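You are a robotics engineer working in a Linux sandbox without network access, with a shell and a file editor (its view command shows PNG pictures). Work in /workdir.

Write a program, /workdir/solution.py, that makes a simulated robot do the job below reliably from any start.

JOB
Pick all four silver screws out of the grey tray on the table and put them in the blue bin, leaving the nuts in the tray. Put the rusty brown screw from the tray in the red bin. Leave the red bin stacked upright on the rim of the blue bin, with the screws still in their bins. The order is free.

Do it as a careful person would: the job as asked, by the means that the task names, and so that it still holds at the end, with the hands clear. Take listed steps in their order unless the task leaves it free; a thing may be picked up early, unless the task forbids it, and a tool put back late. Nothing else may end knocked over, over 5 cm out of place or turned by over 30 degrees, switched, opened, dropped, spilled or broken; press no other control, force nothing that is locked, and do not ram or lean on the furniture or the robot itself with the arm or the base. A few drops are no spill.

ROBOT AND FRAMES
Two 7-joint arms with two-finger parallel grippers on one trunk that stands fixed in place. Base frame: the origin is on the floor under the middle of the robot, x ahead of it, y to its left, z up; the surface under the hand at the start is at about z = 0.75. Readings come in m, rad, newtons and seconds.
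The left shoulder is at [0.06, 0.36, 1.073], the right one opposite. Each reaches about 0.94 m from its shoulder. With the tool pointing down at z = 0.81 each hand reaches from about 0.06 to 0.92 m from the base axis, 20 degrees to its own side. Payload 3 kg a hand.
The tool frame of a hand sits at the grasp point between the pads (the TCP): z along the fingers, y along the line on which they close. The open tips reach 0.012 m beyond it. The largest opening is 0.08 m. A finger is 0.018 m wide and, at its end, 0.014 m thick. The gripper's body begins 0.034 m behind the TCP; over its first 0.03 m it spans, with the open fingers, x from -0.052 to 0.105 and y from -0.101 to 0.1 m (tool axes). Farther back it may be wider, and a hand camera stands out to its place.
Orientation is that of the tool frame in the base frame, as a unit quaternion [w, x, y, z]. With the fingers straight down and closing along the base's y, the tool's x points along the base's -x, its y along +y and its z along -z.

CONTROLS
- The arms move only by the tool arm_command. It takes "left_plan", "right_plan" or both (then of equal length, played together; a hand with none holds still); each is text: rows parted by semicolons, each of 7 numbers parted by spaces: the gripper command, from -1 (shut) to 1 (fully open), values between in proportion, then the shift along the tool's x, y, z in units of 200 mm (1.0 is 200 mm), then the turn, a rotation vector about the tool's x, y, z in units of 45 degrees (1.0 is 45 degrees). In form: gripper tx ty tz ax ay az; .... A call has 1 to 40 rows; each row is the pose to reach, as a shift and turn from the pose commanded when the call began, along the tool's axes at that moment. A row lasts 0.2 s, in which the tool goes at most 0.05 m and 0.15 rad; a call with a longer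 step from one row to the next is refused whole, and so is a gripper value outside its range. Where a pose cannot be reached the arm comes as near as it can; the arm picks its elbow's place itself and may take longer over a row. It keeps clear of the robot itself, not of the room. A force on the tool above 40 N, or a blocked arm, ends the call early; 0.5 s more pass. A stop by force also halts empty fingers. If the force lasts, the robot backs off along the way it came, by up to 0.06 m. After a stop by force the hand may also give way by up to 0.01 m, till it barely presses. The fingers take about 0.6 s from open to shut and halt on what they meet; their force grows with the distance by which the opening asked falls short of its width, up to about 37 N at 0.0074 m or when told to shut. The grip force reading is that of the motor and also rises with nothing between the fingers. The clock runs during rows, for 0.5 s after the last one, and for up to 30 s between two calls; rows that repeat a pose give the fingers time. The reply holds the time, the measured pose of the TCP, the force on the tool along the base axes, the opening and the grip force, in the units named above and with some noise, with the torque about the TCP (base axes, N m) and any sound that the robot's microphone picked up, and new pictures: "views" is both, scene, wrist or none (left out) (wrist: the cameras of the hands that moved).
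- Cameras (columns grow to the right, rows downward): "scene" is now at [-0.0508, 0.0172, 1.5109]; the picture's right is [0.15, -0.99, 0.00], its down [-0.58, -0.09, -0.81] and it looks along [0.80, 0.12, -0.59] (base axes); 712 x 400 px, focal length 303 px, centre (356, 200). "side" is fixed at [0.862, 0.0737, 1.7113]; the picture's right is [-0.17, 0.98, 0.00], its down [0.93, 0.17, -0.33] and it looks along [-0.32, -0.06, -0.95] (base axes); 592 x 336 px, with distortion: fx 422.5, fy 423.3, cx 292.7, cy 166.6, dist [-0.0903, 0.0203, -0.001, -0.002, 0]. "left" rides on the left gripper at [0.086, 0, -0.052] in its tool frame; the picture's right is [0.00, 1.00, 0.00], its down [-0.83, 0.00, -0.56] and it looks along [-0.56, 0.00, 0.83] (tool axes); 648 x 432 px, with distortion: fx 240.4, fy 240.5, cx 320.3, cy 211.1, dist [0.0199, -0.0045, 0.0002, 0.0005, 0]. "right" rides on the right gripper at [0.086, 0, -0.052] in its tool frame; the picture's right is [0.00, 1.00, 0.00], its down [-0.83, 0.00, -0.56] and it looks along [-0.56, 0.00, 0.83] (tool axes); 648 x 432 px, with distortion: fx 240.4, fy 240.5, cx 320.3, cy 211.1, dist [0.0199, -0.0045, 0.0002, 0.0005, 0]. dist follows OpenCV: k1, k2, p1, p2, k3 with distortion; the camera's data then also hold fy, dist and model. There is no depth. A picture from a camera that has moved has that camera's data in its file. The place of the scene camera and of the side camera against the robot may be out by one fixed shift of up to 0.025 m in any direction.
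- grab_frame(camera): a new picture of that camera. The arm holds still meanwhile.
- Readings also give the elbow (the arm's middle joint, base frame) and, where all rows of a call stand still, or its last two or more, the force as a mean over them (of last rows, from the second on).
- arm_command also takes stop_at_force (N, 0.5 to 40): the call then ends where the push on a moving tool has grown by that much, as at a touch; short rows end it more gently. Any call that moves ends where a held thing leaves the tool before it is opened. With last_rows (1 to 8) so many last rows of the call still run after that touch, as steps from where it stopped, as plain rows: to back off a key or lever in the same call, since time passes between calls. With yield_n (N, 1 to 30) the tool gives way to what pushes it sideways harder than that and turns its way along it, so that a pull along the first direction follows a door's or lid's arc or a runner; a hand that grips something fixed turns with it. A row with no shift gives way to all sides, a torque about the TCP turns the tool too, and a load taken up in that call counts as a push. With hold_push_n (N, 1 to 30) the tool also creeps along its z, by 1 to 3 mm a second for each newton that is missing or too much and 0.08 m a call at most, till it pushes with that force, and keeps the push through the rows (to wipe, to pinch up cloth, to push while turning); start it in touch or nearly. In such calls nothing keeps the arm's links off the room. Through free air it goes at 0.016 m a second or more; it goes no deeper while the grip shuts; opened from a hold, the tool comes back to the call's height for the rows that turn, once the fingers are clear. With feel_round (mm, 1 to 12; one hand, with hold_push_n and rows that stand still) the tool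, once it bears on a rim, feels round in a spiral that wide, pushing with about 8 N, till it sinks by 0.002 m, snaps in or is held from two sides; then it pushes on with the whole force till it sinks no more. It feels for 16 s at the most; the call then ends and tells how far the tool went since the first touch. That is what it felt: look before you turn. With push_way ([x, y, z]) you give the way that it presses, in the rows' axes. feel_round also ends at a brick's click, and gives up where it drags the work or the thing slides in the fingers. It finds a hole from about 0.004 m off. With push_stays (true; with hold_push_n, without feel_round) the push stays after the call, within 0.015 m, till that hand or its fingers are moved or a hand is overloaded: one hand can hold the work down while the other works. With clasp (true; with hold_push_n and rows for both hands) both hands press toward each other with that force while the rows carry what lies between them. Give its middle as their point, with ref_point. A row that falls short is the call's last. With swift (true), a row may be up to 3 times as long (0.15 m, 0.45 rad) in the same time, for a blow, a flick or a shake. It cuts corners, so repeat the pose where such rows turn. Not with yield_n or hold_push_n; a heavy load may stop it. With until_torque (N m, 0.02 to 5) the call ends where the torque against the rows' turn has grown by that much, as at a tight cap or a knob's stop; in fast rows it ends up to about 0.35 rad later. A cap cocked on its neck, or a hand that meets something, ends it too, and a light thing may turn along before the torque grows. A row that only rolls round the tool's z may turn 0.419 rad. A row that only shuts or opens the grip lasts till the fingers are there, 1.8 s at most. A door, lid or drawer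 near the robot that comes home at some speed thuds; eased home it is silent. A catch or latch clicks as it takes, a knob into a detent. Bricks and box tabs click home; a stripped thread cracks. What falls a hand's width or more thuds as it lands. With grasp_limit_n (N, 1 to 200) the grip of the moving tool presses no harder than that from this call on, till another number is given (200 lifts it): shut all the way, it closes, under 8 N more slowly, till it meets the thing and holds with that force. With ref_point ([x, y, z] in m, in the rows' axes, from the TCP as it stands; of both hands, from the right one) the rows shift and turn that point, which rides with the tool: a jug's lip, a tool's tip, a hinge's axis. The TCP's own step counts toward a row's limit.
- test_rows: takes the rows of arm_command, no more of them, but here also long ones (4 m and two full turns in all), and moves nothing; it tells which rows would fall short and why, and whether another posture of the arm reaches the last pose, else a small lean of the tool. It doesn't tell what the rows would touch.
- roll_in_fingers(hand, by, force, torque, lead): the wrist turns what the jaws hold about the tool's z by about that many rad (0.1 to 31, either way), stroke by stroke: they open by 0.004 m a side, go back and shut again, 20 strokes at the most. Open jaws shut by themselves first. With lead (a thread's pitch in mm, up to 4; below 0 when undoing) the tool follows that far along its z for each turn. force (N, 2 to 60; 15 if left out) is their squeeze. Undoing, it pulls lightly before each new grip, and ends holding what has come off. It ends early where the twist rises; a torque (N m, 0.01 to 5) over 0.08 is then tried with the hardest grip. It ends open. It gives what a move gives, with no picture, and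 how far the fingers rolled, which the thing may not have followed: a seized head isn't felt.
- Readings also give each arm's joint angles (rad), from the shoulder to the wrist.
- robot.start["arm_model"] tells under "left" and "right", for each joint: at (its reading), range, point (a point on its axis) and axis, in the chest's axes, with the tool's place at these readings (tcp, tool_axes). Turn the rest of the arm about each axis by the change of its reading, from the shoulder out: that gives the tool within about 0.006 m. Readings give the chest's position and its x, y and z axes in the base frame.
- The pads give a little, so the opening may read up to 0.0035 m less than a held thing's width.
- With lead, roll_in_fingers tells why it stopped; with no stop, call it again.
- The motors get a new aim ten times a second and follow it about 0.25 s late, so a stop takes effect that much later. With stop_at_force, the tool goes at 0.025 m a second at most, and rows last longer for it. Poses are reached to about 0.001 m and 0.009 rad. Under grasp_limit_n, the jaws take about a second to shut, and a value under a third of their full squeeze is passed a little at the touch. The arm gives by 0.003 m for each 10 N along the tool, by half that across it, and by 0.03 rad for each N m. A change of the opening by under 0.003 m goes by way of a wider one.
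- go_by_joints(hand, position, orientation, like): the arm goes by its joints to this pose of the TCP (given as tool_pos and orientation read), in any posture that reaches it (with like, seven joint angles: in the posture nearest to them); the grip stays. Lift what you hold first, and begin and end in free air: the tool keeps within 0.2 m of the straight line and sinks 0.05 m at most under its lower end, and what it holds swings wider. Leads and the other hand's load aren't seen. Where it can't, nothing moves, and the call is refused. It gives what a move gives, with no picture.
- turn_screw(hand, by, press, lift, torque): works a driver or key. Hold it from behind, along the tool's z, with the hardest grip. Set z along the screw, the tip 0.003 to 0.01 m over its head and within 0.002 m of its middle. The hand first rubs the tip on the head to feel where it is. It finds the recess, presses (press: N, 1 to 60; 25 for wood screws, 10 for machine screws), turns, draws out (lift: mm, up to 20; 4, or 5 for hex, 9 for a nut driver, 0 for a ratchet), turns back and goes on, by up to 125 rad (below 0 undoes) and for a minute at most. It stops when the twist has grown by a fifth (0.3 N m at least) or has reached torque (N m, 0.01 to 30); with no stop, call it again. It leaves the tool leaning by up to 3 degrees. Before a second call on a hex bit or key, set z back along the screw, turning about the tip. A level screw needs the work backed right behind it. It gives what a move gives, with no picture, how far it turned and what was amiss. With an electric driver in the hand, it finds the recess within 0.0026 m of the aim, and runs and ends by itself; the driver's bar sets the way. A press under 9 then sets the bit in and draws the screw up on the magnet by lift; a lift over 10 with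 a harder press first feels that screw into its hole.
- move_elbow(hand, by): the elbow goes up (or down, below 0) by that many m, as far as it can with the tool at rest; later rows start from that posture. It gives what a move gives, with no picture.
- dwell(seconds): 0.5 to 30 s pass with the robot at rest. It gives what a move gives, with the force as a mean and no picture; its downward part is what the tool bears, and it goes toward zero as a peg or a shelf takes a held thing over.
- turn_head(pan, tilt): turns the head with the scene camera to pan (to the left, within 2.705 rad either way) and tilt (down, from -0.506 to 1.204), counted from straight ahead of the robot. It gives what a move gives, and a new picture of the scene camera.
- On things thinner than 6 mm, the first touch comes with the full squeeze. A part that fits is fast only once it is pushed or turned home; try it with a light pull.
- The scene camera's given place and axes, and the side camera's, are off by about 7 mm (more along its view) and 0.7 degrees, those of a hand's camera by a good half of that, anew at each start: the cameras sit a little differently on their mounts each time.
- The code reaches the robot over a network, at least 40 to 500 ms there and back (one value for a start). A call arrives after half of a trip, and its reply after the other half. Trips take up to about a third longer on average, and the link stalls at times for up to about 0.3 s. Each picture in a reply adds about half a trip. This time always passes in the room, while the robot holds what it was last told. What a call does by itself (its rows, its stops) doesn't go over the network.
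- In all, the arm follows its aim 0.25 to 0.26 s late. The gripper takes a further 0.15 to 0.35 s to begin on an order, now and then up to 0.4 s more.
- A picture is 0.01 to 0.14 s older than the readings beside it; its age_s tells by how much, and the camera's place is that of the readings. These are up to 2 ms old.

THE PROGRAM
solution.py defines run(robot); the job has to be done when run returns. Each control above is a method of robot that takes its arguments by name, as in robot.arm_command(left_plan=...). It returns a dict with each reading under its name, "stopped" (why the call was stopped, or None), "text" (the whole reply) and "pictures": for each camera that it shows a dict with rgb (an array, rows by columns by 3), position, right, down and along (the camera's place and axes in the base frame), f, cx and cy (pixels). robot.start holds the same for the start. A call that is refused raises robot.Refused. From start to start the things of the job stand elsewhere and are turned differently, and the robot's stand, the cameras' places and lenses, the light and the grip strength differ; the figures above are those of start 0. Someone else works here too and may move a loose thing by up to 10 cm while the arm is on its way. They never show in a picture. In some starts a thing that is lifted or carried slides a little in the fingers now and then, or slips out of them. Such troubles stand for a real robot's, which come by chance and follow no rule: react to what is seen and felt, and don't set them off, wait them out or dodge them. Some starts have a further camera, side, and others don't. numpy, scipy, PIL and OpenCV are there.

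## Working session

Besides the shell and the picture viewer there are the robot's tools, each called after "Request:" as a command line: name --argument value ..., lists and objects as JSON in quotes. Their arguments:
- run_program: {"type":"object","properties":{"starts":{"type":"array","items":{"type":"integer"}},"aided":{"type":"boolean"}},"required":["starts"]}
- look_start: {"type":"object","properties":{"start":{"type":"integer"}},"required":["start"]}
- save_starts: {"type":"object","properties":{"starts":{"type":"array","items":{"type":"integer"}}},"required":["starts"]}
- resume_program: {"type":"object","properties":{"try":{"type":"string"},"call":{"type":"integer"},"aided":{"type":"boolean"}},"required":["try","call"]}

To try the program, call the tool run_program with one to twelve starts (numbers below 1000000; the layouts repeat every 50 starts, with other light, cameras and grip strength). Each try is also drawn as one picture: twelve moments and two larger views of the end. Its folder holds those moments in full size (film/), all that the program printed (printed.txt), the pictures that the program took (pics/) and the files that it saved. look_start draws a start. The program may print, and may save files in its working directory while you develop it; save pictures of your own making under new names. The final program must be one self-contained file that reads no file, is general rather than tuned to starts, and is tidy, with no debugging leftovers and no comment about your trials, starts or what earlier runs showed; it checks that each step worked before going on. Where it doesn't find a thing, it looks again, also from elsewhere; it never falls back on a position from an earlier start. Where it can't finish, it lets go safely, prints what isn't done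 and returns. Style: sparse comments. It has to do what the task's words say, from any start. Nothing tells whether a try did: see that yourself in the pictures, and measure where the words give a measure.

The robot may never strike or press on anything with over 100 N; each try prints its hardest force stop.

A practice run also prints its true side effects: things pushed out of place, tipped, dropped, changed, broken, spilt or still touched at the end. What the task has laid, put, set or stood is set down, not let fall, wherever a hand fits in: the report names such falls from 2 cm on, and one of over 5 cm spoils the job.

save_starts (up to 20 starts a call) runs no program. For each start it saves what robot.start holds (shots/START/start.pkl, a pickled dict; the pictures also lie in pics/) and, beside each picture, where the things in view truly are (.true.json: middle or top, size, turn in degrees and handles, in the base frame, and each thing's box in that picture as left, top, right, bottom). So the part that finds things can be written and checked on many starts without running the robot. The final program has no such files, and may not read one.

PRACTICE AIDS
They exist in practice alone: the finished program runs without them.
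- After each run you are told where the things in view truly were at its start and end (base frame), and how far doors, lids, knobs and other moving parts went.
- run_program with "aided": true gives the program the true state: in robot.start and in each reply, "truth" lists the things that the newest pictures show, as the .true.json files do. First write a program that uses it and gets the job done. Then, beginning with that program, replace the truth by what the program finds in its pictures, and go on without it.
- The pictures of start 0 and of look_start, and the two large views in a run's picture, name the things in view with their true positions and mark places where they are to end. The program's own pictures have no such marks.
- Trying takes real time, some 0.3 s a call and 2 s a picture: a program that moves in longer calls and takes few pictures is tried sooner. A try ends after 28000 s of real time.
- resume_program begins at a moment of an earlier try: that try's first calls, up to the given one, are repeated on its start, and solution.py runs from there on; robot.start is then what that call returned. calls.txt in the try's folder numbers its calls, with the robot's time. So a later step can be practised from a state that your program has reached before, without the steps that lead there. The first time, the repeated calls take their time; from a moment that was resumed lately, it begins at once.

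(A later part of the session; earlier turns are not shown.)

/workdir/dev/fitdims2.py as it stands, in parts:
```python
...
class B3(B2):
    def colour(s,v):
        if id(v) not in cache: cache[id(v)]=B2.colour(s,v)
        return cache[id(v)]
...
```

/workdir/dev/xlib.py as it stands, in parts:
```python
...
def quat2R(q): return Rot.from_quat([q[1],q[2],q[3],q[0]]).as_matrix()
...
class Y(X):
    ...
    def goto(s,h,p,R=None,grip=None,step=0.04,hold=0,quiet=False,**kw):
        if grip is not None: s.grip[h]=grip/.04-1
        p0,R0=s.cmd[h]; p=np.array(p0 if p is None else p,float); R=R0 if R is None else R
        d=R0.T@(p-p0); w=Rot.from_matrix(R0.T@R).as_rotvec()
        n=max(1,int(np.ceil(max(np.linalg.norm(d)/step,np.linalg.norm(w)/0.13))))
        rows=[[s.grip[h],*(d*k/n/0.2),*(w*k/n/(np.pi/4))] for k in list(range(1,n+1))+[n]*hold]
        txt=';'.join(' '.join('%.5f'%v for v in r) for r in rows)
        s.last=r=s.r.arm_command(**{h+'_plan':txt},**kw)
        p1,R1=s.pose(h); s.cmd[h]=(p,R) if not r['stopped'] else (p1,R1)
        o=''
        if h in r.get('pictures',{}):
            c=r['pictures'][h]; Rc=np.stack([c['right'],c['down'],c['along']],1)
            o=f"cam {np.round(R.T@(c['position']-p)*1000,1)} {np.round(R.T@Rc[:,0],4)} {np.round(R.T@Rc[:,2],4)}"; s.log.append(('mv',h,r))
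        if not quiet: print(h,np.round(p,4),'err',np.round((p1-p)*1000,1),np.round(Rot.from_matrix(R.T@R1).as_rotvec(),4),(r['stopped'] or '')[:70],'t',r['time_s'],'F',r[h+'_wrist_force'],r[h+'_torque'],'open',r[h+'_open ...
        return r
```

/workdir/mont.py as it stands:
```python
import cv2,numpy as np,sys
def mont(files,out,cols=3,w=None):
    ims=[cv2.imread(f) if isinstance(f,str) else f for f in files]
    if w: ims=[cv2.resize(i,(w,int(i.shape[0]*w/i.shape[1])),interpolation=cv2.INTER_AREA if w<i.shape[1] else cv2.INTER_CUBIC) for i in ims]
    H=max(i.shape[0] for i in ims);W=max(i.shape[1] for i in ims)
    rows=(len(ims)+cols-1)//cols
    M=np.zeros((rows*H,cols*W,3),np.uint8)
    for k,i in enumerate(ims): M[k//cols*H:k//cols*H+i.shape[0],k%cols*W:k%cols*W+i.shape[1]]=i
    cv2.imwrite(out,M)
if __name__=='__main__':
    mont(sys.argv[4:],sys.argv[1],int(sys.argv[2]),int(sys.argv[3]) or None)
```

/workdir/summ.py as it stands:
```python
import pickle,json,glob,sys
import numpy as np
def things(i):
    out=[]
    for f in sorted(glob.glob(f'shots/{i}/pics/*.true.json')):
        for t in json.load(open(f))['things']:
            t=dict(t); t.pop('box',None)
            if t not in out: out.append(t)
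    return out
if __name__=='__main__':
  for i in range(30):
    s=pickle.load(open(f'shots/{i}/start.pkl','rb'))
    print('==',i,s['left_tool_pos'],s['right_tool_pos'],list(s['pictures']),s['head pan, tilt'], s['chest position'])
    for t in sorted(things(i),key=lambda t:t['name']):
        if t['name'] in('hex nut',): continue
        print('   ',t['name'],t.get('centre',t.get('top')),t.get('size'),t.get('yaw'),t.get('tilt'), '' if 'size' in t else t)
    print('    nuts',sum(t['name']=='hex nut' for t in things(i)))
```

View /workdir/v/a.png

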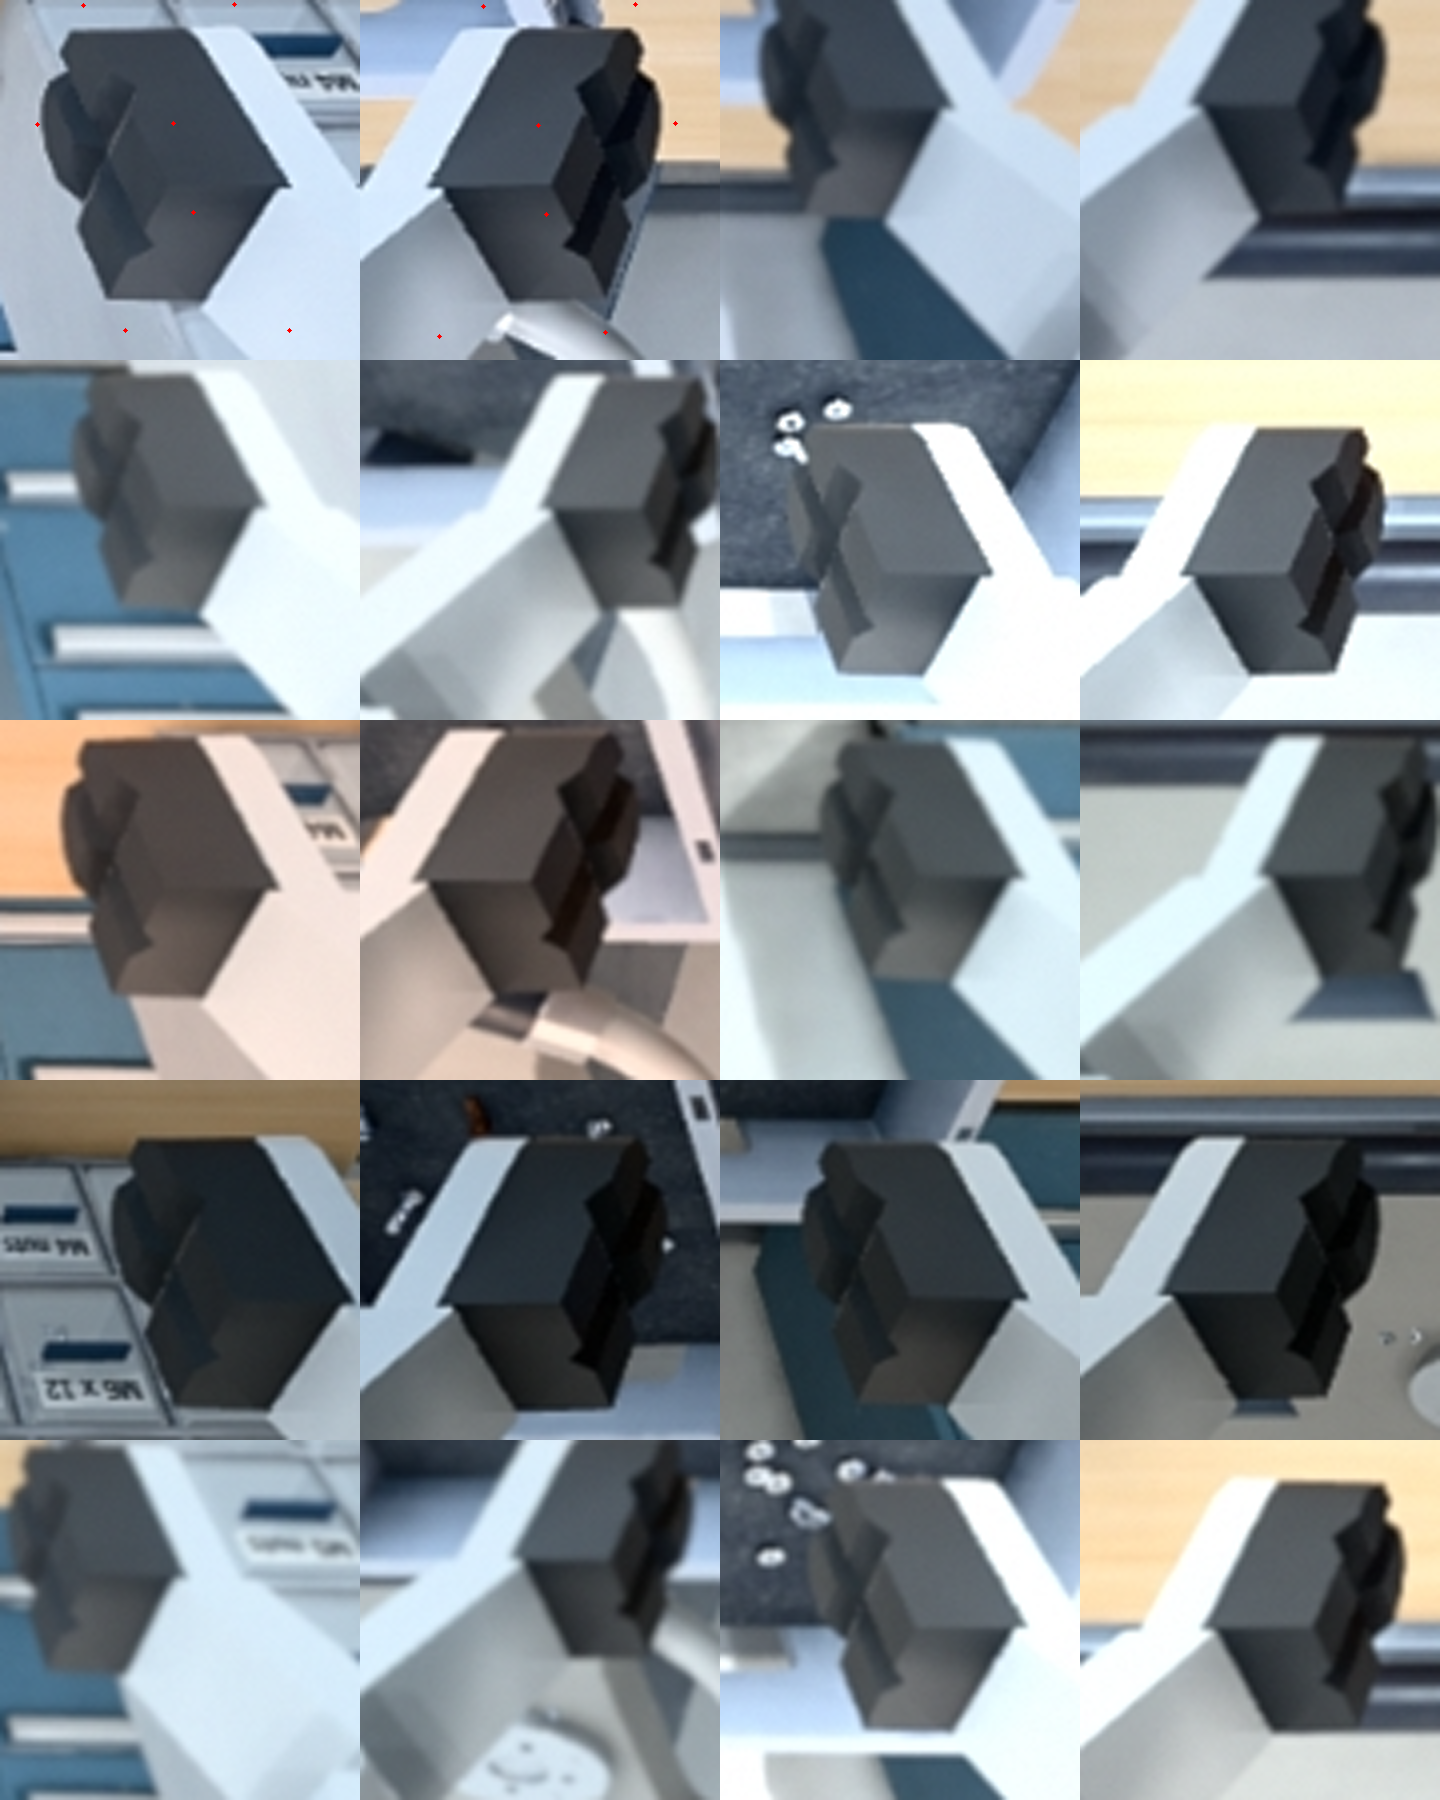

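```bash
cd /workdir; cat > src/a_head.py <<'EOF'
"""Sort the screws from the tray into the two bins and stack the red bin on the blue one."""
import itertools

import cv2
import numpy as np
from scipy.optimize import least_squares
from scipy.spatial.transform import Rotation

MM = 0.001
DEG = np.pi / 180
X, Y, UP = np.eye(3)
DOWN = np.diag([-1.0, 1.0, -1.0])
TABLE = 0.75
TALL = TABLE + 0.27

TRAY_OUTER = np.array([199, 149]) * MM
TRAY_INNER = np.array([183, 134]) * MM
TRAY_RIM, FOAM = 117 * MM, 64 * MM

# A bin's frame: x toward its low front, z up from the middle of its footprint.
BIN_FRONT = [(48, 75), (53, 72.7), (60, 68.7), (65.6, 63), (71, 55), (75.5, 46), (84.3, 29)]
BIN_HALF = np.array([85, 51]) * MM
BIN_RIM, BIN_LEDGE, BIN_FLOOR = 75 * MM, 69.5 * MM, 3 * MM
BIN_FOOT = 47.5 * MM


class Trouble(Exception):
    """A step did not work; the caller may try again."""


# ---------------------------------------------------------------- geometry

def turn(vector):
    return Rotation.from_rotvec(vector).as_matrix()


def about(axis, angle):
    return turn(np.multiply.outer(angle, axis))


def rotation_vector(R):
    return Rotation.from_matrix(R).as_rotvec()


def wrap(angle):
    return (angle + np.pi) % (2 * np.pi) - np.pi


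def norm(vector):
    return np.linalg.norm(vector, axis=-1)


def grid(*axes):
    return np.array(list(itertools.product(*axes)), float)


def span(limit, step):
    return np.arange(-limit, limit + step / 2, step)


class Pose:
    """One pose, or an array of them."""

    def __init__(self, p, R):
        self.p, self.R = np.array(p, float), np.array(R, float)

    def __getitem__(self, index):
        return Pose(self.p[index], self.R[index])

    def __matmul__(self, other):
        return Pose(self.p + (self.R @ other.p[..., None])[..., 0], self.R @ other.R)

    def apply(self, points):
        turned = points @ np.swapaxes(self.R, -1, -2)
        return turned + (self.p if self.p.ndim < 2 or np.ndim(points) < 2 else self.p[:, None])

    def local(self, points):
        return (points - self.p) @ self.R

    def inverse(self):
        return Pose(-self.R.T @ self.p, self.R.T)

    def shifted(self, shift):
        return Pose(self.p + shift, self.R)

    def nudged(self, step):
        """Shifted by step[:3] and turned by step[3:] in its own axes."""
        step = np.asarray(step, float)
        return self @ Pose(step[..., :3], turn(step[..., 3:]))

    def step_to(self, other):
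        return np.concatenate([self.local(other.p), rotation_vector(self.R.T @ other.R)], axis=-1)


def prism(outline, axis, low, high):
    return np.vstack([np.insert(np.array(outline, float), axis, end, axis=1) for end in (low, high)])


def bin_pieces():
    """Convex pieces that together give a bin's outline."""
    corner = [(-73.5 - 11.5 * np.sin(a), 39.5 + 11.5 * np.cos(a)) for a in np.linspace(0, np.pi / 2, 5)]
    edge = [[a, b, (b[0] - 4, b[1] - 3), (a[0] - 4, a[1] - 3)] for a, b in zip(BIN_FRONT, BIN_FRONT[1:])]
    cheek = [(u - 1, z - 1) for u, z in BIN_FRONT[:-1]] + [(76, 36), (40, 39.5), (40, 68)]
    pieces = [prism([(u, s * v) for u, v in corner + [(-70, 51)] for s in (1, -1)], 2, 68, 75),
              prism([(-75, 0), (52, 0), (81.5, 28), (72, 46), (-75, 46)], 1, -41, 41),
              prism([(-78, 0), (-70, 0), (-70, 68), (-78, 68)], 1, -38, 38),
              prism(edge[-1], 1, -51, 51)]
    for s in (1, -1):
        pieces += [prism([(-74, 68), (-74, 75), (48, 75), (48, 68)], 1, s * 38, s * 51),
                   prism([(-75, 0), (45, 0), (45, 68), (-75, 68)], 1, s * 38, s * 41),
                   prism(cheek, 1, s * 38, s * 48.4)]
        pieces += [prism(quad, 1, s * 44, s * 51) for quad in edge[:-1]]
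        pieces += [prism([(u - 10.5, s * 40), (u - 4, s * 47.8), (u + 4, s * 47.8), (u + 10.5, s * 40)], 2, 0, 68)
                   for u in (-62, -12, 38)]
    return [piece * MM for piece in pieces]

EOF
cat > src/b_vision.py <<'EOF'

# ---------------------------------------------------------------- pictures

def disc(radius):
    return cv2.getStructuringElement(cv2.MORPH_ELLIPSE, (2 * radius + 1, 2 * radius + 1))


def morph(mask, operation, radius):
    return cv2.morphologyEx(mask.astype(np.uint8), operation, disc(radius)) > 0


def sample(image, pixels, outside=0.0):
    flat = np.asarray(pixels, np.float32).reshape(-1, 2)
    padded = np.resize(flat, (len(flat) // 1024 + 1, 1024, 2))
    values = cv2.remap(image.astype(np.float32), padded, None, cv2.INTER_LINEAR,
                       borderMode=cv2.BORDER_CONSTANT, borderValue=outside)
    return values.ravel()[:len(flat)].reshape(np.shape(pixels)[:-1])


def blobs(mask, least):
    _, labels, stats, _ = cv2.connectedComponentsWithStats(mask.astype(np.uint8))
    order = 1 + np.argsort(-stats[1:, cv2.CC_STAT_AREA])
    return [labels == k for k in order if stats[k, cv2.CC_STAT_AREA] >= least]


def centroid(mask):
    return np.argwhere(mask).mean(axis=0)[::-1]


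def fill(size, outlines):
    mask = np.zeros(size, np.uint8)
    for pixels in outlines:
        cv2.fillConvexPoly(mask, cv2.convexHull(np.round(pixels * 16).astype(np.int32)), 1, shift=4)
    return mask > 0


def on_bench(point):
    return 0.1 < point[0] < 1.1 and abs(point[1]) < 0.8


class View:
    """A picture with its camera. `mount` corrects the camera's pose; `cover` lists pieces that block the view."""

    def __init__(self, picture, mount=np.zeros(6), cover=()):
        self.rgb = picture["rgb"].astype(np.float32)
        self.light = 255 * (self.rgb / 255) ** 1.6
        axes = np.column_stack([picture[key] for key in ("right", "down", "along")])
        self.pose = Pose(picture["position"], turn(rotation_vector(axes))).nudged(mount)
        self.focal = np.array([picture["f"], picture.get("fy", picture["f"])])
        self.centre = np.array([picture["cx"], picture["cy"]])
        self.dist = np.array(picture.get("dist", np.zeros(5)), float)
        self.covered = morph(self.draw(cover), cv2.MORPH_DILATE, 4)

    def project(self, points):
        q = self.pose.local(points)
        x, y = np.moveaxis(q[..., :2] / np.maximum(q[..., 2:], 1e-3), -1, 0)
        k1, k2, p1, p2, k3 = self.dist
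        r2 = np.minimum(x * x + y * y, 3.5)
        gain = 1 + r2 * (k1 + r2 * (k2 + r2 * k3))
        bent = np.stack([x * gain + 2 * p1 * x * y + p2 * (r2 + 2 * x * x),
                         y * gain + 2 * p2 * x * y + p1 * (r2 + 2 * y * y)], -1)
        return np.clip(bent, -60, 60) * self.focal + self.centre

    def on_level(self, pixels, z):
        flat = ((np.array(pixels, float) - self.centre) / self.focal).reshape(-1, 1, 2)
        flat = cv2.undistortPoints(flat, np.eye(3), self.dist).reshape(-1, 2)
        rays = np.column_stack([flat, np.ones(len(flat))]) @ self.pose.R.T
        return self.pose.p + rays * ((z - self.pose.p[2]) / np.minimum(rays[:, 2:], -1e-3))

    def draw(self, pieces):
        return fill(self.rgb.shape[:2], [self.project(piece) for piece in pieces])

    def shows(self, points):
        return sample(self.covered, self.project(points), 1) == 0

    def wood(self):
        r, g, b = np.moveaxis(cv2.GaussianBlur(self.rgb, (0, 0), 1.0), -1, 0)
        warmth, yellowness = (r - b) / (r + 10), (g - b) / np.maximum(r - b, 1)
        woody = (yellowness > 0.3) & (yellowness < 1.1) & (warmth > 0.1) & ~self.covered
        if woody.mean() < 0.05:
            return np.zeros_like(woody)
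        usual = np.median(warmth[woody])
        return woody & (warmth > 0.6 * usual) & (warmth < usual + 0.3)


class Shape:
    """Something whose pose is found by laying its outline on edges in the pictures.

    Subclasses give `tone`, an image that falls across the outline, and `lines`, the outline's
    straight pieces as (start, end, outward direction)."""

    lines = ()

    def outline(self, view, pose):
        """Points on the outline, in the shape's frame, with their outward normals in the picture."""
        points, normals = [], []
        for start, end, outward in self.lines:
            spots = np.linspace(start, end, 20)
            pixels = view.project(pose.apply(spots))
            across = np.gradient(pixels, axis=0)[:, ::-1] * [1, -1]
            side = np.sign((across * (view.project(pose.apply(spots + outward * MM)) - pixels)).sum(axis=1))
            points.append(spots)
            normals.append(across * (side / (norm(across) + 1e-9))[:, None])
        points, normals = np.vstack(points), np.vstack(normals)
        seen = view.shows(pose.apply(points))
        return points[seen], normals[seen]

    def leaves(self, view, line):
        return 1

    def align(self, view, pose, steps, width):
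        """The best of the poses that lie the given steps away."""
        points, normals = self.outline(view, pose)
        if len(points) < 12:
            return pose
        tone = cv2.GaussianBlur(self.tone(view), (0, 0), width / 2)
        poses = pose.nudged(steps)
        pixels = view.project(poses.apply(points))
        fall = sample(tone, pixels - width * normals, np.nan) - sample(tone, pixels + width * normals, np.nan)
        return poses[np.tanh(np.nan_to_num(fall) / tone.std()).sum(axis=1).argmax()]

    def edges(self, view, pose, reach):
        """Outline points, their normals and the pixel of the edge near each; NaN where there is none."""
        points, normals = self.outline(view, pose)
        if not len(points):
            return points, normals, normals
        pixels = view.project(pose.apply(points))
        steps = span(reach + 2, 0.5)
        line = pixels[:, None] + steps[:, None] * normals[:, None]
        profile = sample(self.tone(view), line, np.nan)
        fall = np.nan_to_num(profile[:, :-2] - profile[:, 2:])
        score = (fall * self.leaves(view, line))[:, 3:-3]
        window = score.argmax(axis=1)[:, None] + np.arange(7)
        weight = np.take_along_axis(fall, window, axis=1)
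        weight = np.maximum(weight - 0.4 * weight[:, 3:4], 1e-6)
        offset = (weight * steps[1:-1][window]).sum(axis=1) / weight.sum(axis=1)
        offset[score.max(axis=1) < 3] = np.nan
        return points, normals, pixels + offset[:, None] * normals

    def refine(self, views, start, slack, reaches=(10, 5, 3, 3)):
        """Best pose near `start`, and the share of the outline that lies on edges there.

        `slack` says how far off `start` may be in each of its six directions."""
        x = np.zeros(6)

        def gaps(x):
            pose = start.nudged(x * slack)
            return np.concatenate([((view.project(pose.apply(points)) - seen) * normals).sum(axis=1)
                                   for view, points, normals, seen in found])

        for reach in reaches:
            found = [(view, *self.edges(view, start.nudged(x * slack), reach)) for view in views]
            if np.isfinite(gaps(x)).sum() < 15:
                return start, 0.0
            x = least_squares(lambda x: np.append(np.nan_to_num(gaps(x)), x * 0.5), x, loss="soft_l1",
                              f_scale=max(reach / 8, 0.5), x_scale="jac", max_nfev=15).x
        return start.nudged(x * slack), np.mean(np.abs(gaps(x)) < 1.5)


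class Pads(Shape):
    """The seams between the dark pads and the light fingers; they show how a hand camera sits."""

    SEAMS = np.array([[(9, 7.6, 7), (9, 8.0, -4)], [(7, 7.3, -5.5), (-7, 7.3, -5.5)]]) * MM

    def tone(self, view):
        return -view.light.mean(axis=2)

    def mount(self, picture, tool, opening):
        view = View(picture)
        to_camera = view.pose.inverse() @ tool
        self.lines = [(*to_camera.apply((seam + Y * opening / 2) * [1, s, 1]), to_camera.R @ Y * s)
                      for seam in self.SEAMS for s in (1, -1)]
        shifts = span(12 * MM, 1.5 * MM)
        rough = self.align(view, view.pose, grid(shifts, shifts, shifts, [0], [0], [0]), 2.5)
        pose, share = self.refine([view], rough, np.repeat([0.01, 0.004], 3), (5, 3, 3))
        return pose.step_to(view.pose), share
EOF
cat > dev/t_pad.py <<'EOF'
import sys,pickle,time; sys.path[:0]=['.','dev']
exec(open('src/a_head.py').read()+open('src/b_vision.py').read())
from xlib import quat2R
np.set_printoptions(suppress=True,linewidth=150)
def run(log=False):
    M=[]
    for i in range(30):
        s=pickle.load(open(f'shots/{i}/start.pkl','rb'))
        for h in ('left','right'):
            tool=Pose(s[h+'_tool_pos'],quat2R(s[h+'_orientation']))
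            m,sh=Pads().mount(s['pictures'][h],tool,s[h+'_opening']); M.append([*m*1000,sh])
            if log: print(i,h,np.round(M[-1],2))
    return np.array(M)
if __name__=='__main__':
    M=run(); print(M.mean(0).round(2),M.std(0).round(2),M.min(0).round(2),M.max(0).round(2),sep='\n'); print(M[18].round(2))
    L=pickle.load(open('runs/005_start9/log.pkl','rb'))
    for t,c,r in L:
        if 'left_opening' in r:
            tool=Pose(r['left_tool_pos'],quat2R(r['left_orientation']))
            m,sh=Pads().mount(r['pictures'][c],tool,r['left_opening']); print(r['left_opening'],(m*1000).round(2),round(sh,2))
    print((np.load('dev/cal9.npy')[:6]*1000).round(1))
EOF
time python3 dev/t_pad.py
```

```text
[-0.1   1.7   2.93 -3.73  0.05 -0.73  1.  ]
[2.48 2.49 4.78 2.47 2.35 4.29 0.  ]
[ -5.75  -3.71  -9.76  -9.38  -4.43 -14.14   1.  ]
[ 6.59  7.98 12.64  0.54  9.44  6.24  1.  ]
[-1.99  4.98  8.53 -2.74  1.37  5.65  1.  ]
0.0801 [-1.9   5.3   8.23 -2.08  1.45  7.04] 1.0
0.0801 [-1.91  5.23  8.56 -2.01  1.55  5.8 ] 1.0
0.0801 [-1.93  5.25  8.57 -1.95  1.63  5.88] 1.0
0.0801 [-2.16  5.    8.35 -1.98  1.66  5.29] 1.0
0.0801 [-1.88  5.27  8.54 -2.27  1.41  5.69] 1.0
0.0801 [-2.22  5.12  8.44 -2.33  1.52  5.65] 1.0
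0.0801 [-1.96  4.94  8.64 -2.07  1.54  6.38] 1.0
0.0801 [-2.07  4.99  8.39 -2.34  1.37  6.12] 1.0
0.0801 [-2.39  4.88  8.57 -2.43  0.94  6.32] 1.0
0.0801 [-2.21  5.19  8.65 -2.07  1.42  5.93] 1.0
0.0801 [-2.49  5.37  8.6  -1.58  1.67  7.17] 1.0
0.0801 [-2.2   5.14  8.37 -2.09  1.54  5.52] 1.0
0.0801 [-2.13  5.15  8.37 -1.95  1.46  5.57] 1.0
[-3.4  4.6  6.   6.2  8.2  6.8]
real	0m6.618s
user	0m5.559s
sys	0m0.983s
```

```bash
cd /workdir; cat > dev/t_pad2.py <<'EOF'
import sys; sys.path[:0]=['.','dev']
import t_pad as T, numpy as np
def setp(q):
    dy,dz,sl,sl2=q
    T.Pads.SEAMS=np.array([[(9,7.6+dy+sl,7+dz),(9,8.0+dy-sl,-4+dz)],[(7,7.3+dy+sl2,-5.5+dz),(-7,7.3+dy+sl2,-5.5+dz)]])*1e-3
def f(q):
    setp(q); M=T.run(); m=M.mean(0); return np.array([m[1]+.3,m[2]+.4,m[3]]),M
q=np.zeros(4)
for it in range(2):
    r,M=f(q); J=np.array([(f(q+.3*e)[0]-r)/.3 for e in np.eye(4)[:3]]).T
    q[:3]-=np.linalg.solve(J,r); r,M=f(q); print(q.round(2),M.mean(0).round(2),M.std(0).round(2),M[18].round(2))
print(T.Pads.SEAMS*1000)
import pickle
G=[]
for i in range(0,30,3):
    s=pickle.load(open(f'shots/{i}/start.pkl','rb')); h='left'
    P=T.Pads(); tool=T.Pose(s[h+'_tool_pos'],T.quat2R(s[h+'_orientation']))
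    m,sh=P.mount(s['pictures'][h],tool,s[h+'_opening']); v=T.View(s['pictures'][h],m); pose=T.View(s['pictures'][h]).pose
    pts,n,seen=P.edges(v,pose,3); G.append(((seen-v.project(pose.apply(pts)))*n).sum(1))
print(np.mean(G,0).reshape(4,20).round(2))
EOF
python3 dev/t_pad2.py
```

```text
[2.4  0.95 0.2  0.  ] [-0.1  -0.3  -0.4  -0.19  0.01 -0.69  1.  ] [2.61 2.64 5.   1.49 2.25 4.35 0.  ] [-2.11  3.1   5.52  0.64  1.37  5.9   1.  ]
[2.4  0.97 0.22 0.  ] [-0.1  -0.29 -0.4   0.06  0.01 -0.69  1.  ] [2.61 2.64 5.   1.48 2.24 4.35 0.  ] [-2.12  3.11  5.52  0.93  1.43  5.86  1.  ]
[[[ 9.         10.22434143  7.96934543]
  [ 9.         10.18453459 -3.03065457]]

 [[ 7.          9.70443801 -4.53065457]
  [-7.          9.70443801 -4.53065457]]]
[[-0.09 -0.07 -0.12 -0.03 -0.02  0.01 -0.02 -0.02  0.01  0.05  0.03 -0.    0.03  0.08  0.02 -0.01  0.02  0.02  0.04  0.04]
 [-0.1  -0.05 -0.02 -0.01 -0.05 -0.03 -0.03 -0.04 -0.06 -0.08 -0.01 -0.    0.02  0.03  0.04  0.02  0.06  0.11  0.09  0.05]
 [-0.01  0.02  0.03 -0.01 -0.01 -0.01 -0.01  0.01 -0.   -0.02  0.01  0.04  0.   -0.04 -0.04 -0.01  0.03  0.    0.   -0.04]
 [ 0.24  0.01 -0.04  0.07  0.11  0.04 -0.03  0.02  0.04 -0.04 -0.1  -0.03  0.   -0.04 -0.    0.   -0.04 -0.03 -0.08 -0.08]]
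```

```bash
cd /workdir; python3 - <<'EOF'
s=open('src/b_vision.py').read()
s=s.replace("[[(9, 7.6, 7), (9, 8.0, -4)], [(7, 7.3, -5.5), (-7, 7.3, -5.5)]]","[[(9, 10.2, 8), (9, 10.2, -3)], [(7, 9.7, -4.5), (-7, 9.7, -4.5)]]")
s+='''

class Box(Shape):
    """A container on the table. `patch` is the part of a picture that has its colour."""

    FLAT = np.array([0.02, 0.02, 0.001, 0, 0, 0.1])
    pose = None

    def placed(self, pose=None):
        return [(pose or self.pose).apply(piece) for piece in self.pieces]

    def guesses(self, view):
        """Poses at which the box covers a patch of its colour, best first."""
        level, ranked = TABLE + self.patch_level, []
        for blob in blobs(self.patch(view) & ~view.covered, 150)[:4]:
            middle = view.on_level(centroid(blob), level)[0]
            for yaw in self.yaws if on_bench(middle) else ():
                pose = Pose([*middle[:2], TABLE], about(UP, yaw))
                for _ in range(4):
                    shape = self.shape(view, pose) & ~view.covered
                    if shape.any():
                        pose = pose.shifted(middle - view.on_level(centroid(shape[::3, ::3] | False) * 3, level)[0])
                ranked.append(((shape & blob).sum() / (shape | blob).sum(), pose))
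        best = []
        for overlap, pose in sorted(ranked, key=lambda item: -item[0]):
            if overlap > 0.5 and all(np.trace(pose.R.T @ other.R) < 2.5 for other in best):
                best.append(pose)
        return best[:3]

    def fit(self, views, guess):
        shifts = span(20 * MM, 4 * MM)
        rough = self.align(views[-1], guess, grid(shifts, shifts, [0], [0], [0], span(6 * DEG, 2 * DEG)), 4)
        return self.refine(views, rough, self.FLAT)


class Bin(Box):
    pieces = bin_pieces()
    yaws = np.arange(0, 360, 10) * DEG
    patch_level, top = 45 * MM, BIN_RIM

    def __init__(self, colour):
        self.colour, self.name = colour, colour + " bin"

    def tone(self, view):
        return view.light @ np.float32([1, -1.3, 0] if self.colour == "red" else [-1, 0, 1])

    def hue(self, view):
        r, g, b = np.moveaxis(view.rgb, -1, 0)
        if self.colour == "red":
            return (r - g > 0.36 * r + 4) & (g - b < 0.22 * (r - b)) & (r - b > 25)
        return (b - r > 0.25 * b + 10) & (b - g > 0.4 * (b - r)) & (b - g > 25)

    def patch(self, view):
        return morph(self.hue(view), cv2.MORPH_CLOSE, 2)

    def shape(self, view, pose):
        return view.draw(self.placed(pose))

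    def leaves(self, view, line):
        inside = sample(self.hue(view), line)
        return np.pad(inside[:, :-10] - inside[:, 10:], ((0, 0), (4, 4)), "edge") > 0.5

    def outline(self, view, pose):
        points, normals = [np.zeros((0, 3))], [np.zeros((0, 2))]
        for piece in self.pieces:
            pixels = view.project(pose.apply(piece))
            ring = cv2.convexHull(pixels.astype(np.float32), returnPoints=False).ravel()
            for i, j in zip(ring, np.roll(ring, -1)):
                side = pixels[j] - pixels[i]
                count = min(int(norm(side) / 3), 60)
                if count:
                    points.append(np.linspace(piece[i], piece[j], 2 * count + 1)[1::2])
                    normals.append(np.tile([side[1], -side[0]] / norm(side), (count, 1)))
        points, normals = np.vstack(points), np.vstack(normals)
        pixels, shape = view.project(pose.apply(points)), self.shape(view, pose)
        keep = (sample(shape, pixels + 2.2 * normals) < 0.3) & (sample(shape, pixels - 2 * normals) > 0.7)
        keep &= view.shows(pose.apply(points))
        return points[keep], normals[keep]


class Tray(Box):
    name = "tray"
    pieces = [prism(grid(*np.outer(TRAY_OUTER, [-1, 1])), 2, 0, TRAY_RIM)]
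    lines = [(np.append(half * (out + 0.88 * along), TRAY_RIM), np.append(half * (out - 0.88 * along), TRAY_RIM),
              np.append(side * out, 0))
             for half, side in ((TRAY_OUTER, 1), (TRAY_INNER, -1))
             for out, along in (np.eye(2), -np.eye(2), np.eye(2)[::-1], -np.eye(2)[::-1])]
    yaws = np.arange(-90, 90, 10) * DEG
    patch_level, top = FOAM, TRAY_RIM

    def tone(self, view):
        return view.light[..., 2]

    def patch(self, view):
        grey = cv2.medianBlur(view.rgb.max(axis=2).astype(np.uint8), 5)
        return morph(grey < 0.45 * np.percentile(grey, 85), cv2.MORPH_OPEN, 4)

    def shape(self, view, pose, inset=0.0):
        """Where the foam shows: both it and the tray's opening are in the line of sight."""
        corners = grid(*np.outer(TRAY_INNER - inset, [-1, 1]))
        foam, mouth = (view.draw([pose.apply(prism(corners, 2, z, z))]) for z in (FOAM, TRAY_RIM))
        return foam & mouth
'''
open('src/b_vision.py','w').write(s)
EOF
cat > dev/dv.py <<'EOF'
import sys,pickle,time,glob,json; sys.path[:0]=['.','dev']
exec(''.join(open(f).read() for f in sorted(glob.glob('src/[a-e]_*.py'))))
from xlib import quat2R
from mont import mont
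from summ import things
np.set_printoptions(suppress=True,linewidth=170,precision=4)
def start(i): return pickle.load(open(f'shots/{i}/start.pkl','rb'))
def mount_of(s,h): return Pads().mount(s['pictures'][h],Pose(s[h+'_tool_pos'],quat2R(s[h+'_orientation'])),s[h+'_opening'])[0]
def yaw(p): return round(float(np.degrees(np.arctan2(p.R[1,0],p.R[0,0]))),2)
def overlay(v,b,pose,s=1,pad=None):
    pts,n,seen=b.edges(v,pose,3); px=v.project(pose.apply(pts))
    x0,y0,x1,y1=0,0,9999,9999
    if pad and len(px): x0,y0=np.maximum(px.min(0)-pad,0).astype(int); x1,y1=(px.max(0)+pad).astype(int)
    im=cv2.resize(v.rgb[y0:y1,x0:x1,::-1].astype(np.uint8),None,fx=s,fy=s,interpolation=cv2.INTER_CUBIC)
    gap=((seen-px)*n).sum(1); f=lambda q:tuple(np.round((q-[x0,y0]+.5)*s-.5).astype(int))
    for q,nn,g in zip(px,n,gap):
        cv2.circle(im,f(q),1,(0,255,0) if abs(g)<1.5 else (255,0,255),-1)
        if np.isfinite(g): cv2.line(im,f(q),f(q+nn*g*5),(0,0,0),1)
    return im
EOF
cat > dev/t_tray.py <<'EOF'
exec(open('dev/dv.py').read())
L=pickle.load(open('runs/003_start9/log.pkl','rb')); s=start(9)
V=[View(r['pictures'][c],mount_of(s,c)) for t,c,r in L if c=='right']
print([t for t in things(9) if t['name'] in('grey tray','blue parts bin')])
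T=Tray(); ims=[]
for v in V:
    t=time.time(); g=T.guesses(v); r=[T.fit([v],x) for x in g]
    print([(x.p,yaw(x)) for x in g],[(p.p,yaw(p),round(sh,2)) for p,sh in r],time.time()-t)
    ims.append(overlay(v,T,r[0][0]))
mont(ims,'v/a.png',3)
V=[View(r['pictures'][c],mount_of(s,c)) for t,c,r in L if c=='left']
B=Bin('blue')
for v in V:
    t=time.time(); g=B.guesses(v); r=[B.fit([v],x) for x in g]
    print([(p.p,yaw(p),round(sh,2)) for p,sh in r[:2]],round(time.time()-t,1))
EOF
python3 dev/t_tray.py | sed 's/array//g;s/np.float64//g'
```

```text
[{'name': 'blue parts bin', 'centre': [0.472, 0.333, 0.787], 'size': [0.102, 0.17, 0.075], 'yaw': -89.0, 'tilt': 0, 'foot_top_z': [0.75, 0.825]}, {'name': 'grey tray', 'centre': [0.556, -0.05, 0.809], 'size': [0.298, 0.398, 0.118], 'yaw': -90.0, 'tilt': 0, 'foot_top_z': [0.75, 0.867], 'handles': [[0.364, -0.05, 0.851], [0.748, -0.05, 0.851]]}]
[(([ 0.5692, -0.0581,  0.75  ]), 0.0), (([ 0.5755, -0.062 ,  0.75  ]), -70.0), (([ 0.569 , -0.0464,  0.75  ]), 50.0)] [(([ 0.5527, -0.0508,  0.7516]), -0.15, (0.89)), (([ 0.581 , -0.0816,  0.7511]), -75.96, (0.16)), (([ 0.5678, -0.0784,  0.7552]), 50.33, (0.2))] 0.23037457466125488
[(([ 0.532 , -0.0559,  0.75  ]), 0.0), (([ 0.5441, -0.0456,  0.75  ]), 50.0), (([ 0.5527, -0.0524,  0.75  ]), -80.0)] [(([ 0.5524, -0.0504,  0.7516]), -0.19, (0.87)), (([ 0.5464, -0.0114,  0.7494]), 57.2, (0.22)), (([ 0.5771, -0.0369,  0.7498]), -76.28, (0.13))] 0.23076987266540527
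[(([ 0.4861, -0.0527,  0.75  ]), 0.0), (([ 0.4899, -0.0643,  0.75  ]), 60.0), (([ 0.4903, -0.0538,  0.75  ]), -60.0)] [(([ 0.4552, -0.0512,  0.7515]), 0.22, (0.57)), (([ 0.467 , -0.0785,  0.7501]), 68.81, (0.18)), (([ 0.4952, -0.0594,  0.7495]), -66.68, (0.19))] 0.15414094924926758
[(([ 0.503 , -0.0647,  0.75  ]), 20.0), (([ 0.5066, -0.0413,  0.75  ]), -70.0), (([ 0.5048, -0.0434,  0.75  ]), 70.0)] [(([ 0.4844, -0.0604,  0.7529]), 2.71, (0.27)), (([ 0.5137, -0.0147,  0.7506]), -77.83, (0.18)), (([ 0.501 , -0.0593,  0.7503]), 64.56, (0.18))] 0.1518688201904297
[(([ 0.5476, -0.0525,  0.75  ]), 0.0), (([ 0.5483, -0.0647,  0.75  ]), -50.0), (([ 0.548 , -0.0414,  0.75  ]), 50.0)] [(([ 0.5528, -0.0508,  0.7516]), -0.2, (0.87)), (([ 0.5349, -0.0828,  0.7522]), -51.44, (0.14)), (([ 0.5352, -0.018 ,  0.7502]), 50.81, (0.16))] 0.23520469665527344
[(([0.4714, 0.3327, 0.7504]), -179.2, (1.0)), (([0.492 , 0.333 , 0.7522]), 0.81, (0.92))] 0.4
[(([0.47  , 0.3325, 0.7503]), -179.35, (0.88)), (([0.4661, 0.3325, 0.75  ]), 0.62, (0.55))] 0.9
[(([0.467 , 0.3323, 0.7496]), -179.39, (0.66)), (([0.4739, 0.3324, 0.7494]), 0.61, (0.4))] 0.6
[(([0.4712, 0.3325, 0.7498]), -179.02, (0.85)), (([0.5057, 0.3319, 0.7485]), 0.22, (0.49))] 0.4
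[(([0.4716, 0.3328, 0.7501]), -179.26, (0.87)), (([0.4972, 0.3336, 0.7509]), 1.07, (0.64))] 0.6
[(([0.4713, 0.3341, 0.7506]), -179.39, (0.87)), (([0.4976, 0.3352, 0.7515]), 1.71, (0.61))] 0.4
[(([0.4718, 0.3331, 0.7505]), -179.18, (0.98)), (([0.4925, 0.3334, 0.7527]), 0.84, (0.65))] 0.4
[(([0.4723, 0.3317, 0.7496]), -179.2, (0.63)), (([0.477 , 0.3289, 0.7456]), 0.26, (0.45))] 0.4
[(([0.4709, 0.332 , 0.75  ]), -179.34, (0.88)), (([0.5035, 0.3333, 0.749 ]), 0.89, (0.46))] 0.6
[(([0.4719, 0.3319, 0.7499]), -179.29, (0.96)), (([0.4962, 0.3312, 0.7525]), 0.28, (0.48))] 0.6
[(([0.472 , 0.3313, 0.75  ]), -179.28, (0.91)), (([0.499 , 0.33  , 0.7515]), -0.38, (0.56))] 0.4
[(([0.4724, 0.3322, 0.7502]), -179.28, (0.97)), (([0.4763, 0.3321, 0.7503]), 1.79, (0.42))] 0.4
```

View /workdir/v/a.png

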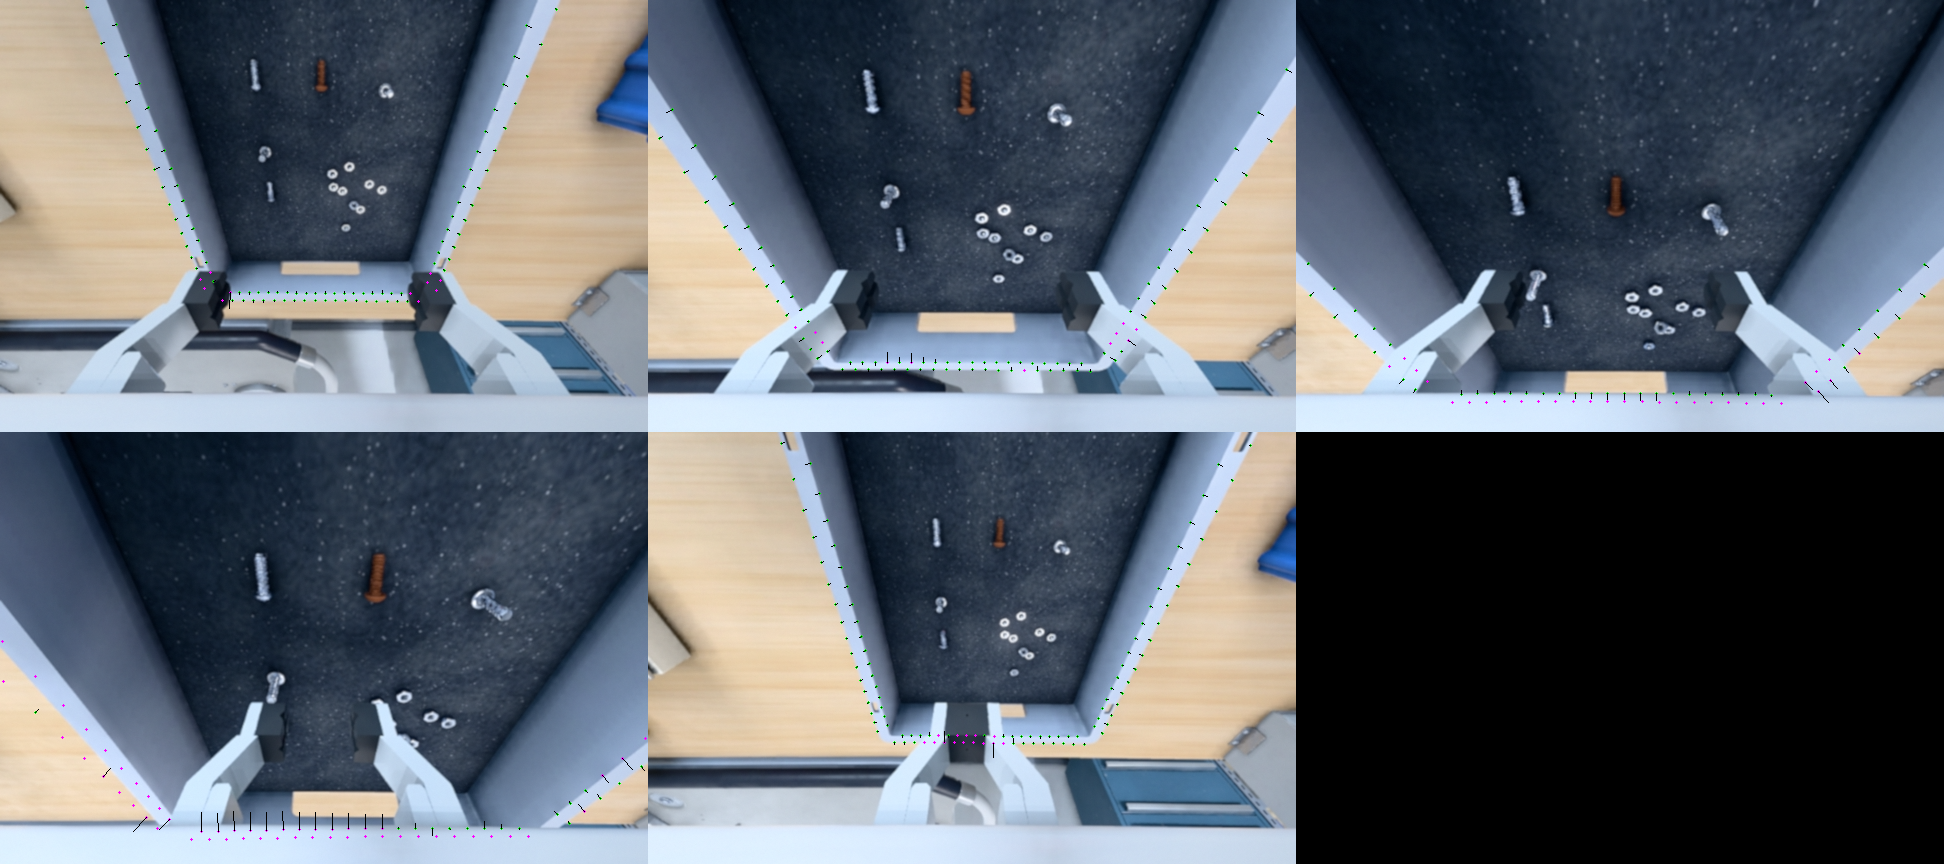

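```bash
cd /workdir; cat > dev/t_lip.py <<'EOF'
exec(open('dev/dv.py').read())
L=pickle.load(open('runs/003_start9/log.pkl','rb')); s=start(9)
V=[View(r['pictures'][c],mount_of(s,c)) for t,c,r in L if c=='left']
B=Bin('blue'); p=Pose([.4718,.3325,.75],about(UP,-179.25*DEG)); ims=[]
for k in (1,2,3,5,8,10):
    v=V[k]; c=v.project(p.apply(np.array([.080,.03*(1 if p.local(v.pose.p)[1]>0 else -1),.03]))); x0,y0=(c-[50,40]).astype(int); S=6
    im=cv2.resize(v.rgb[y0:y0+80,x0:x0+100,::-1].astype(np.uint8),None,fx=S,fy=S,interpolation=cv2.INTER_CUBIC)
    for sg in (1,-1):
      for (u,z),col in zip([(75.5,46),(84.3,29),(85,24),(85,20)],[(0,255,0),(0,0,255),(0,255,255),(255,0,255)]):
        q=v.project(p.apply(np.array([u,sg*51,z])*MM)); cv2.circle(im,tuple(np.round((q-[x0,y0]+.5)*S-.5).astype(int)),3,col,-1)
    ims.append(im)
mont(ims,'v/a.png',3)
EOF
python3 dev/t_lip.py
```

```text
(no output)
```

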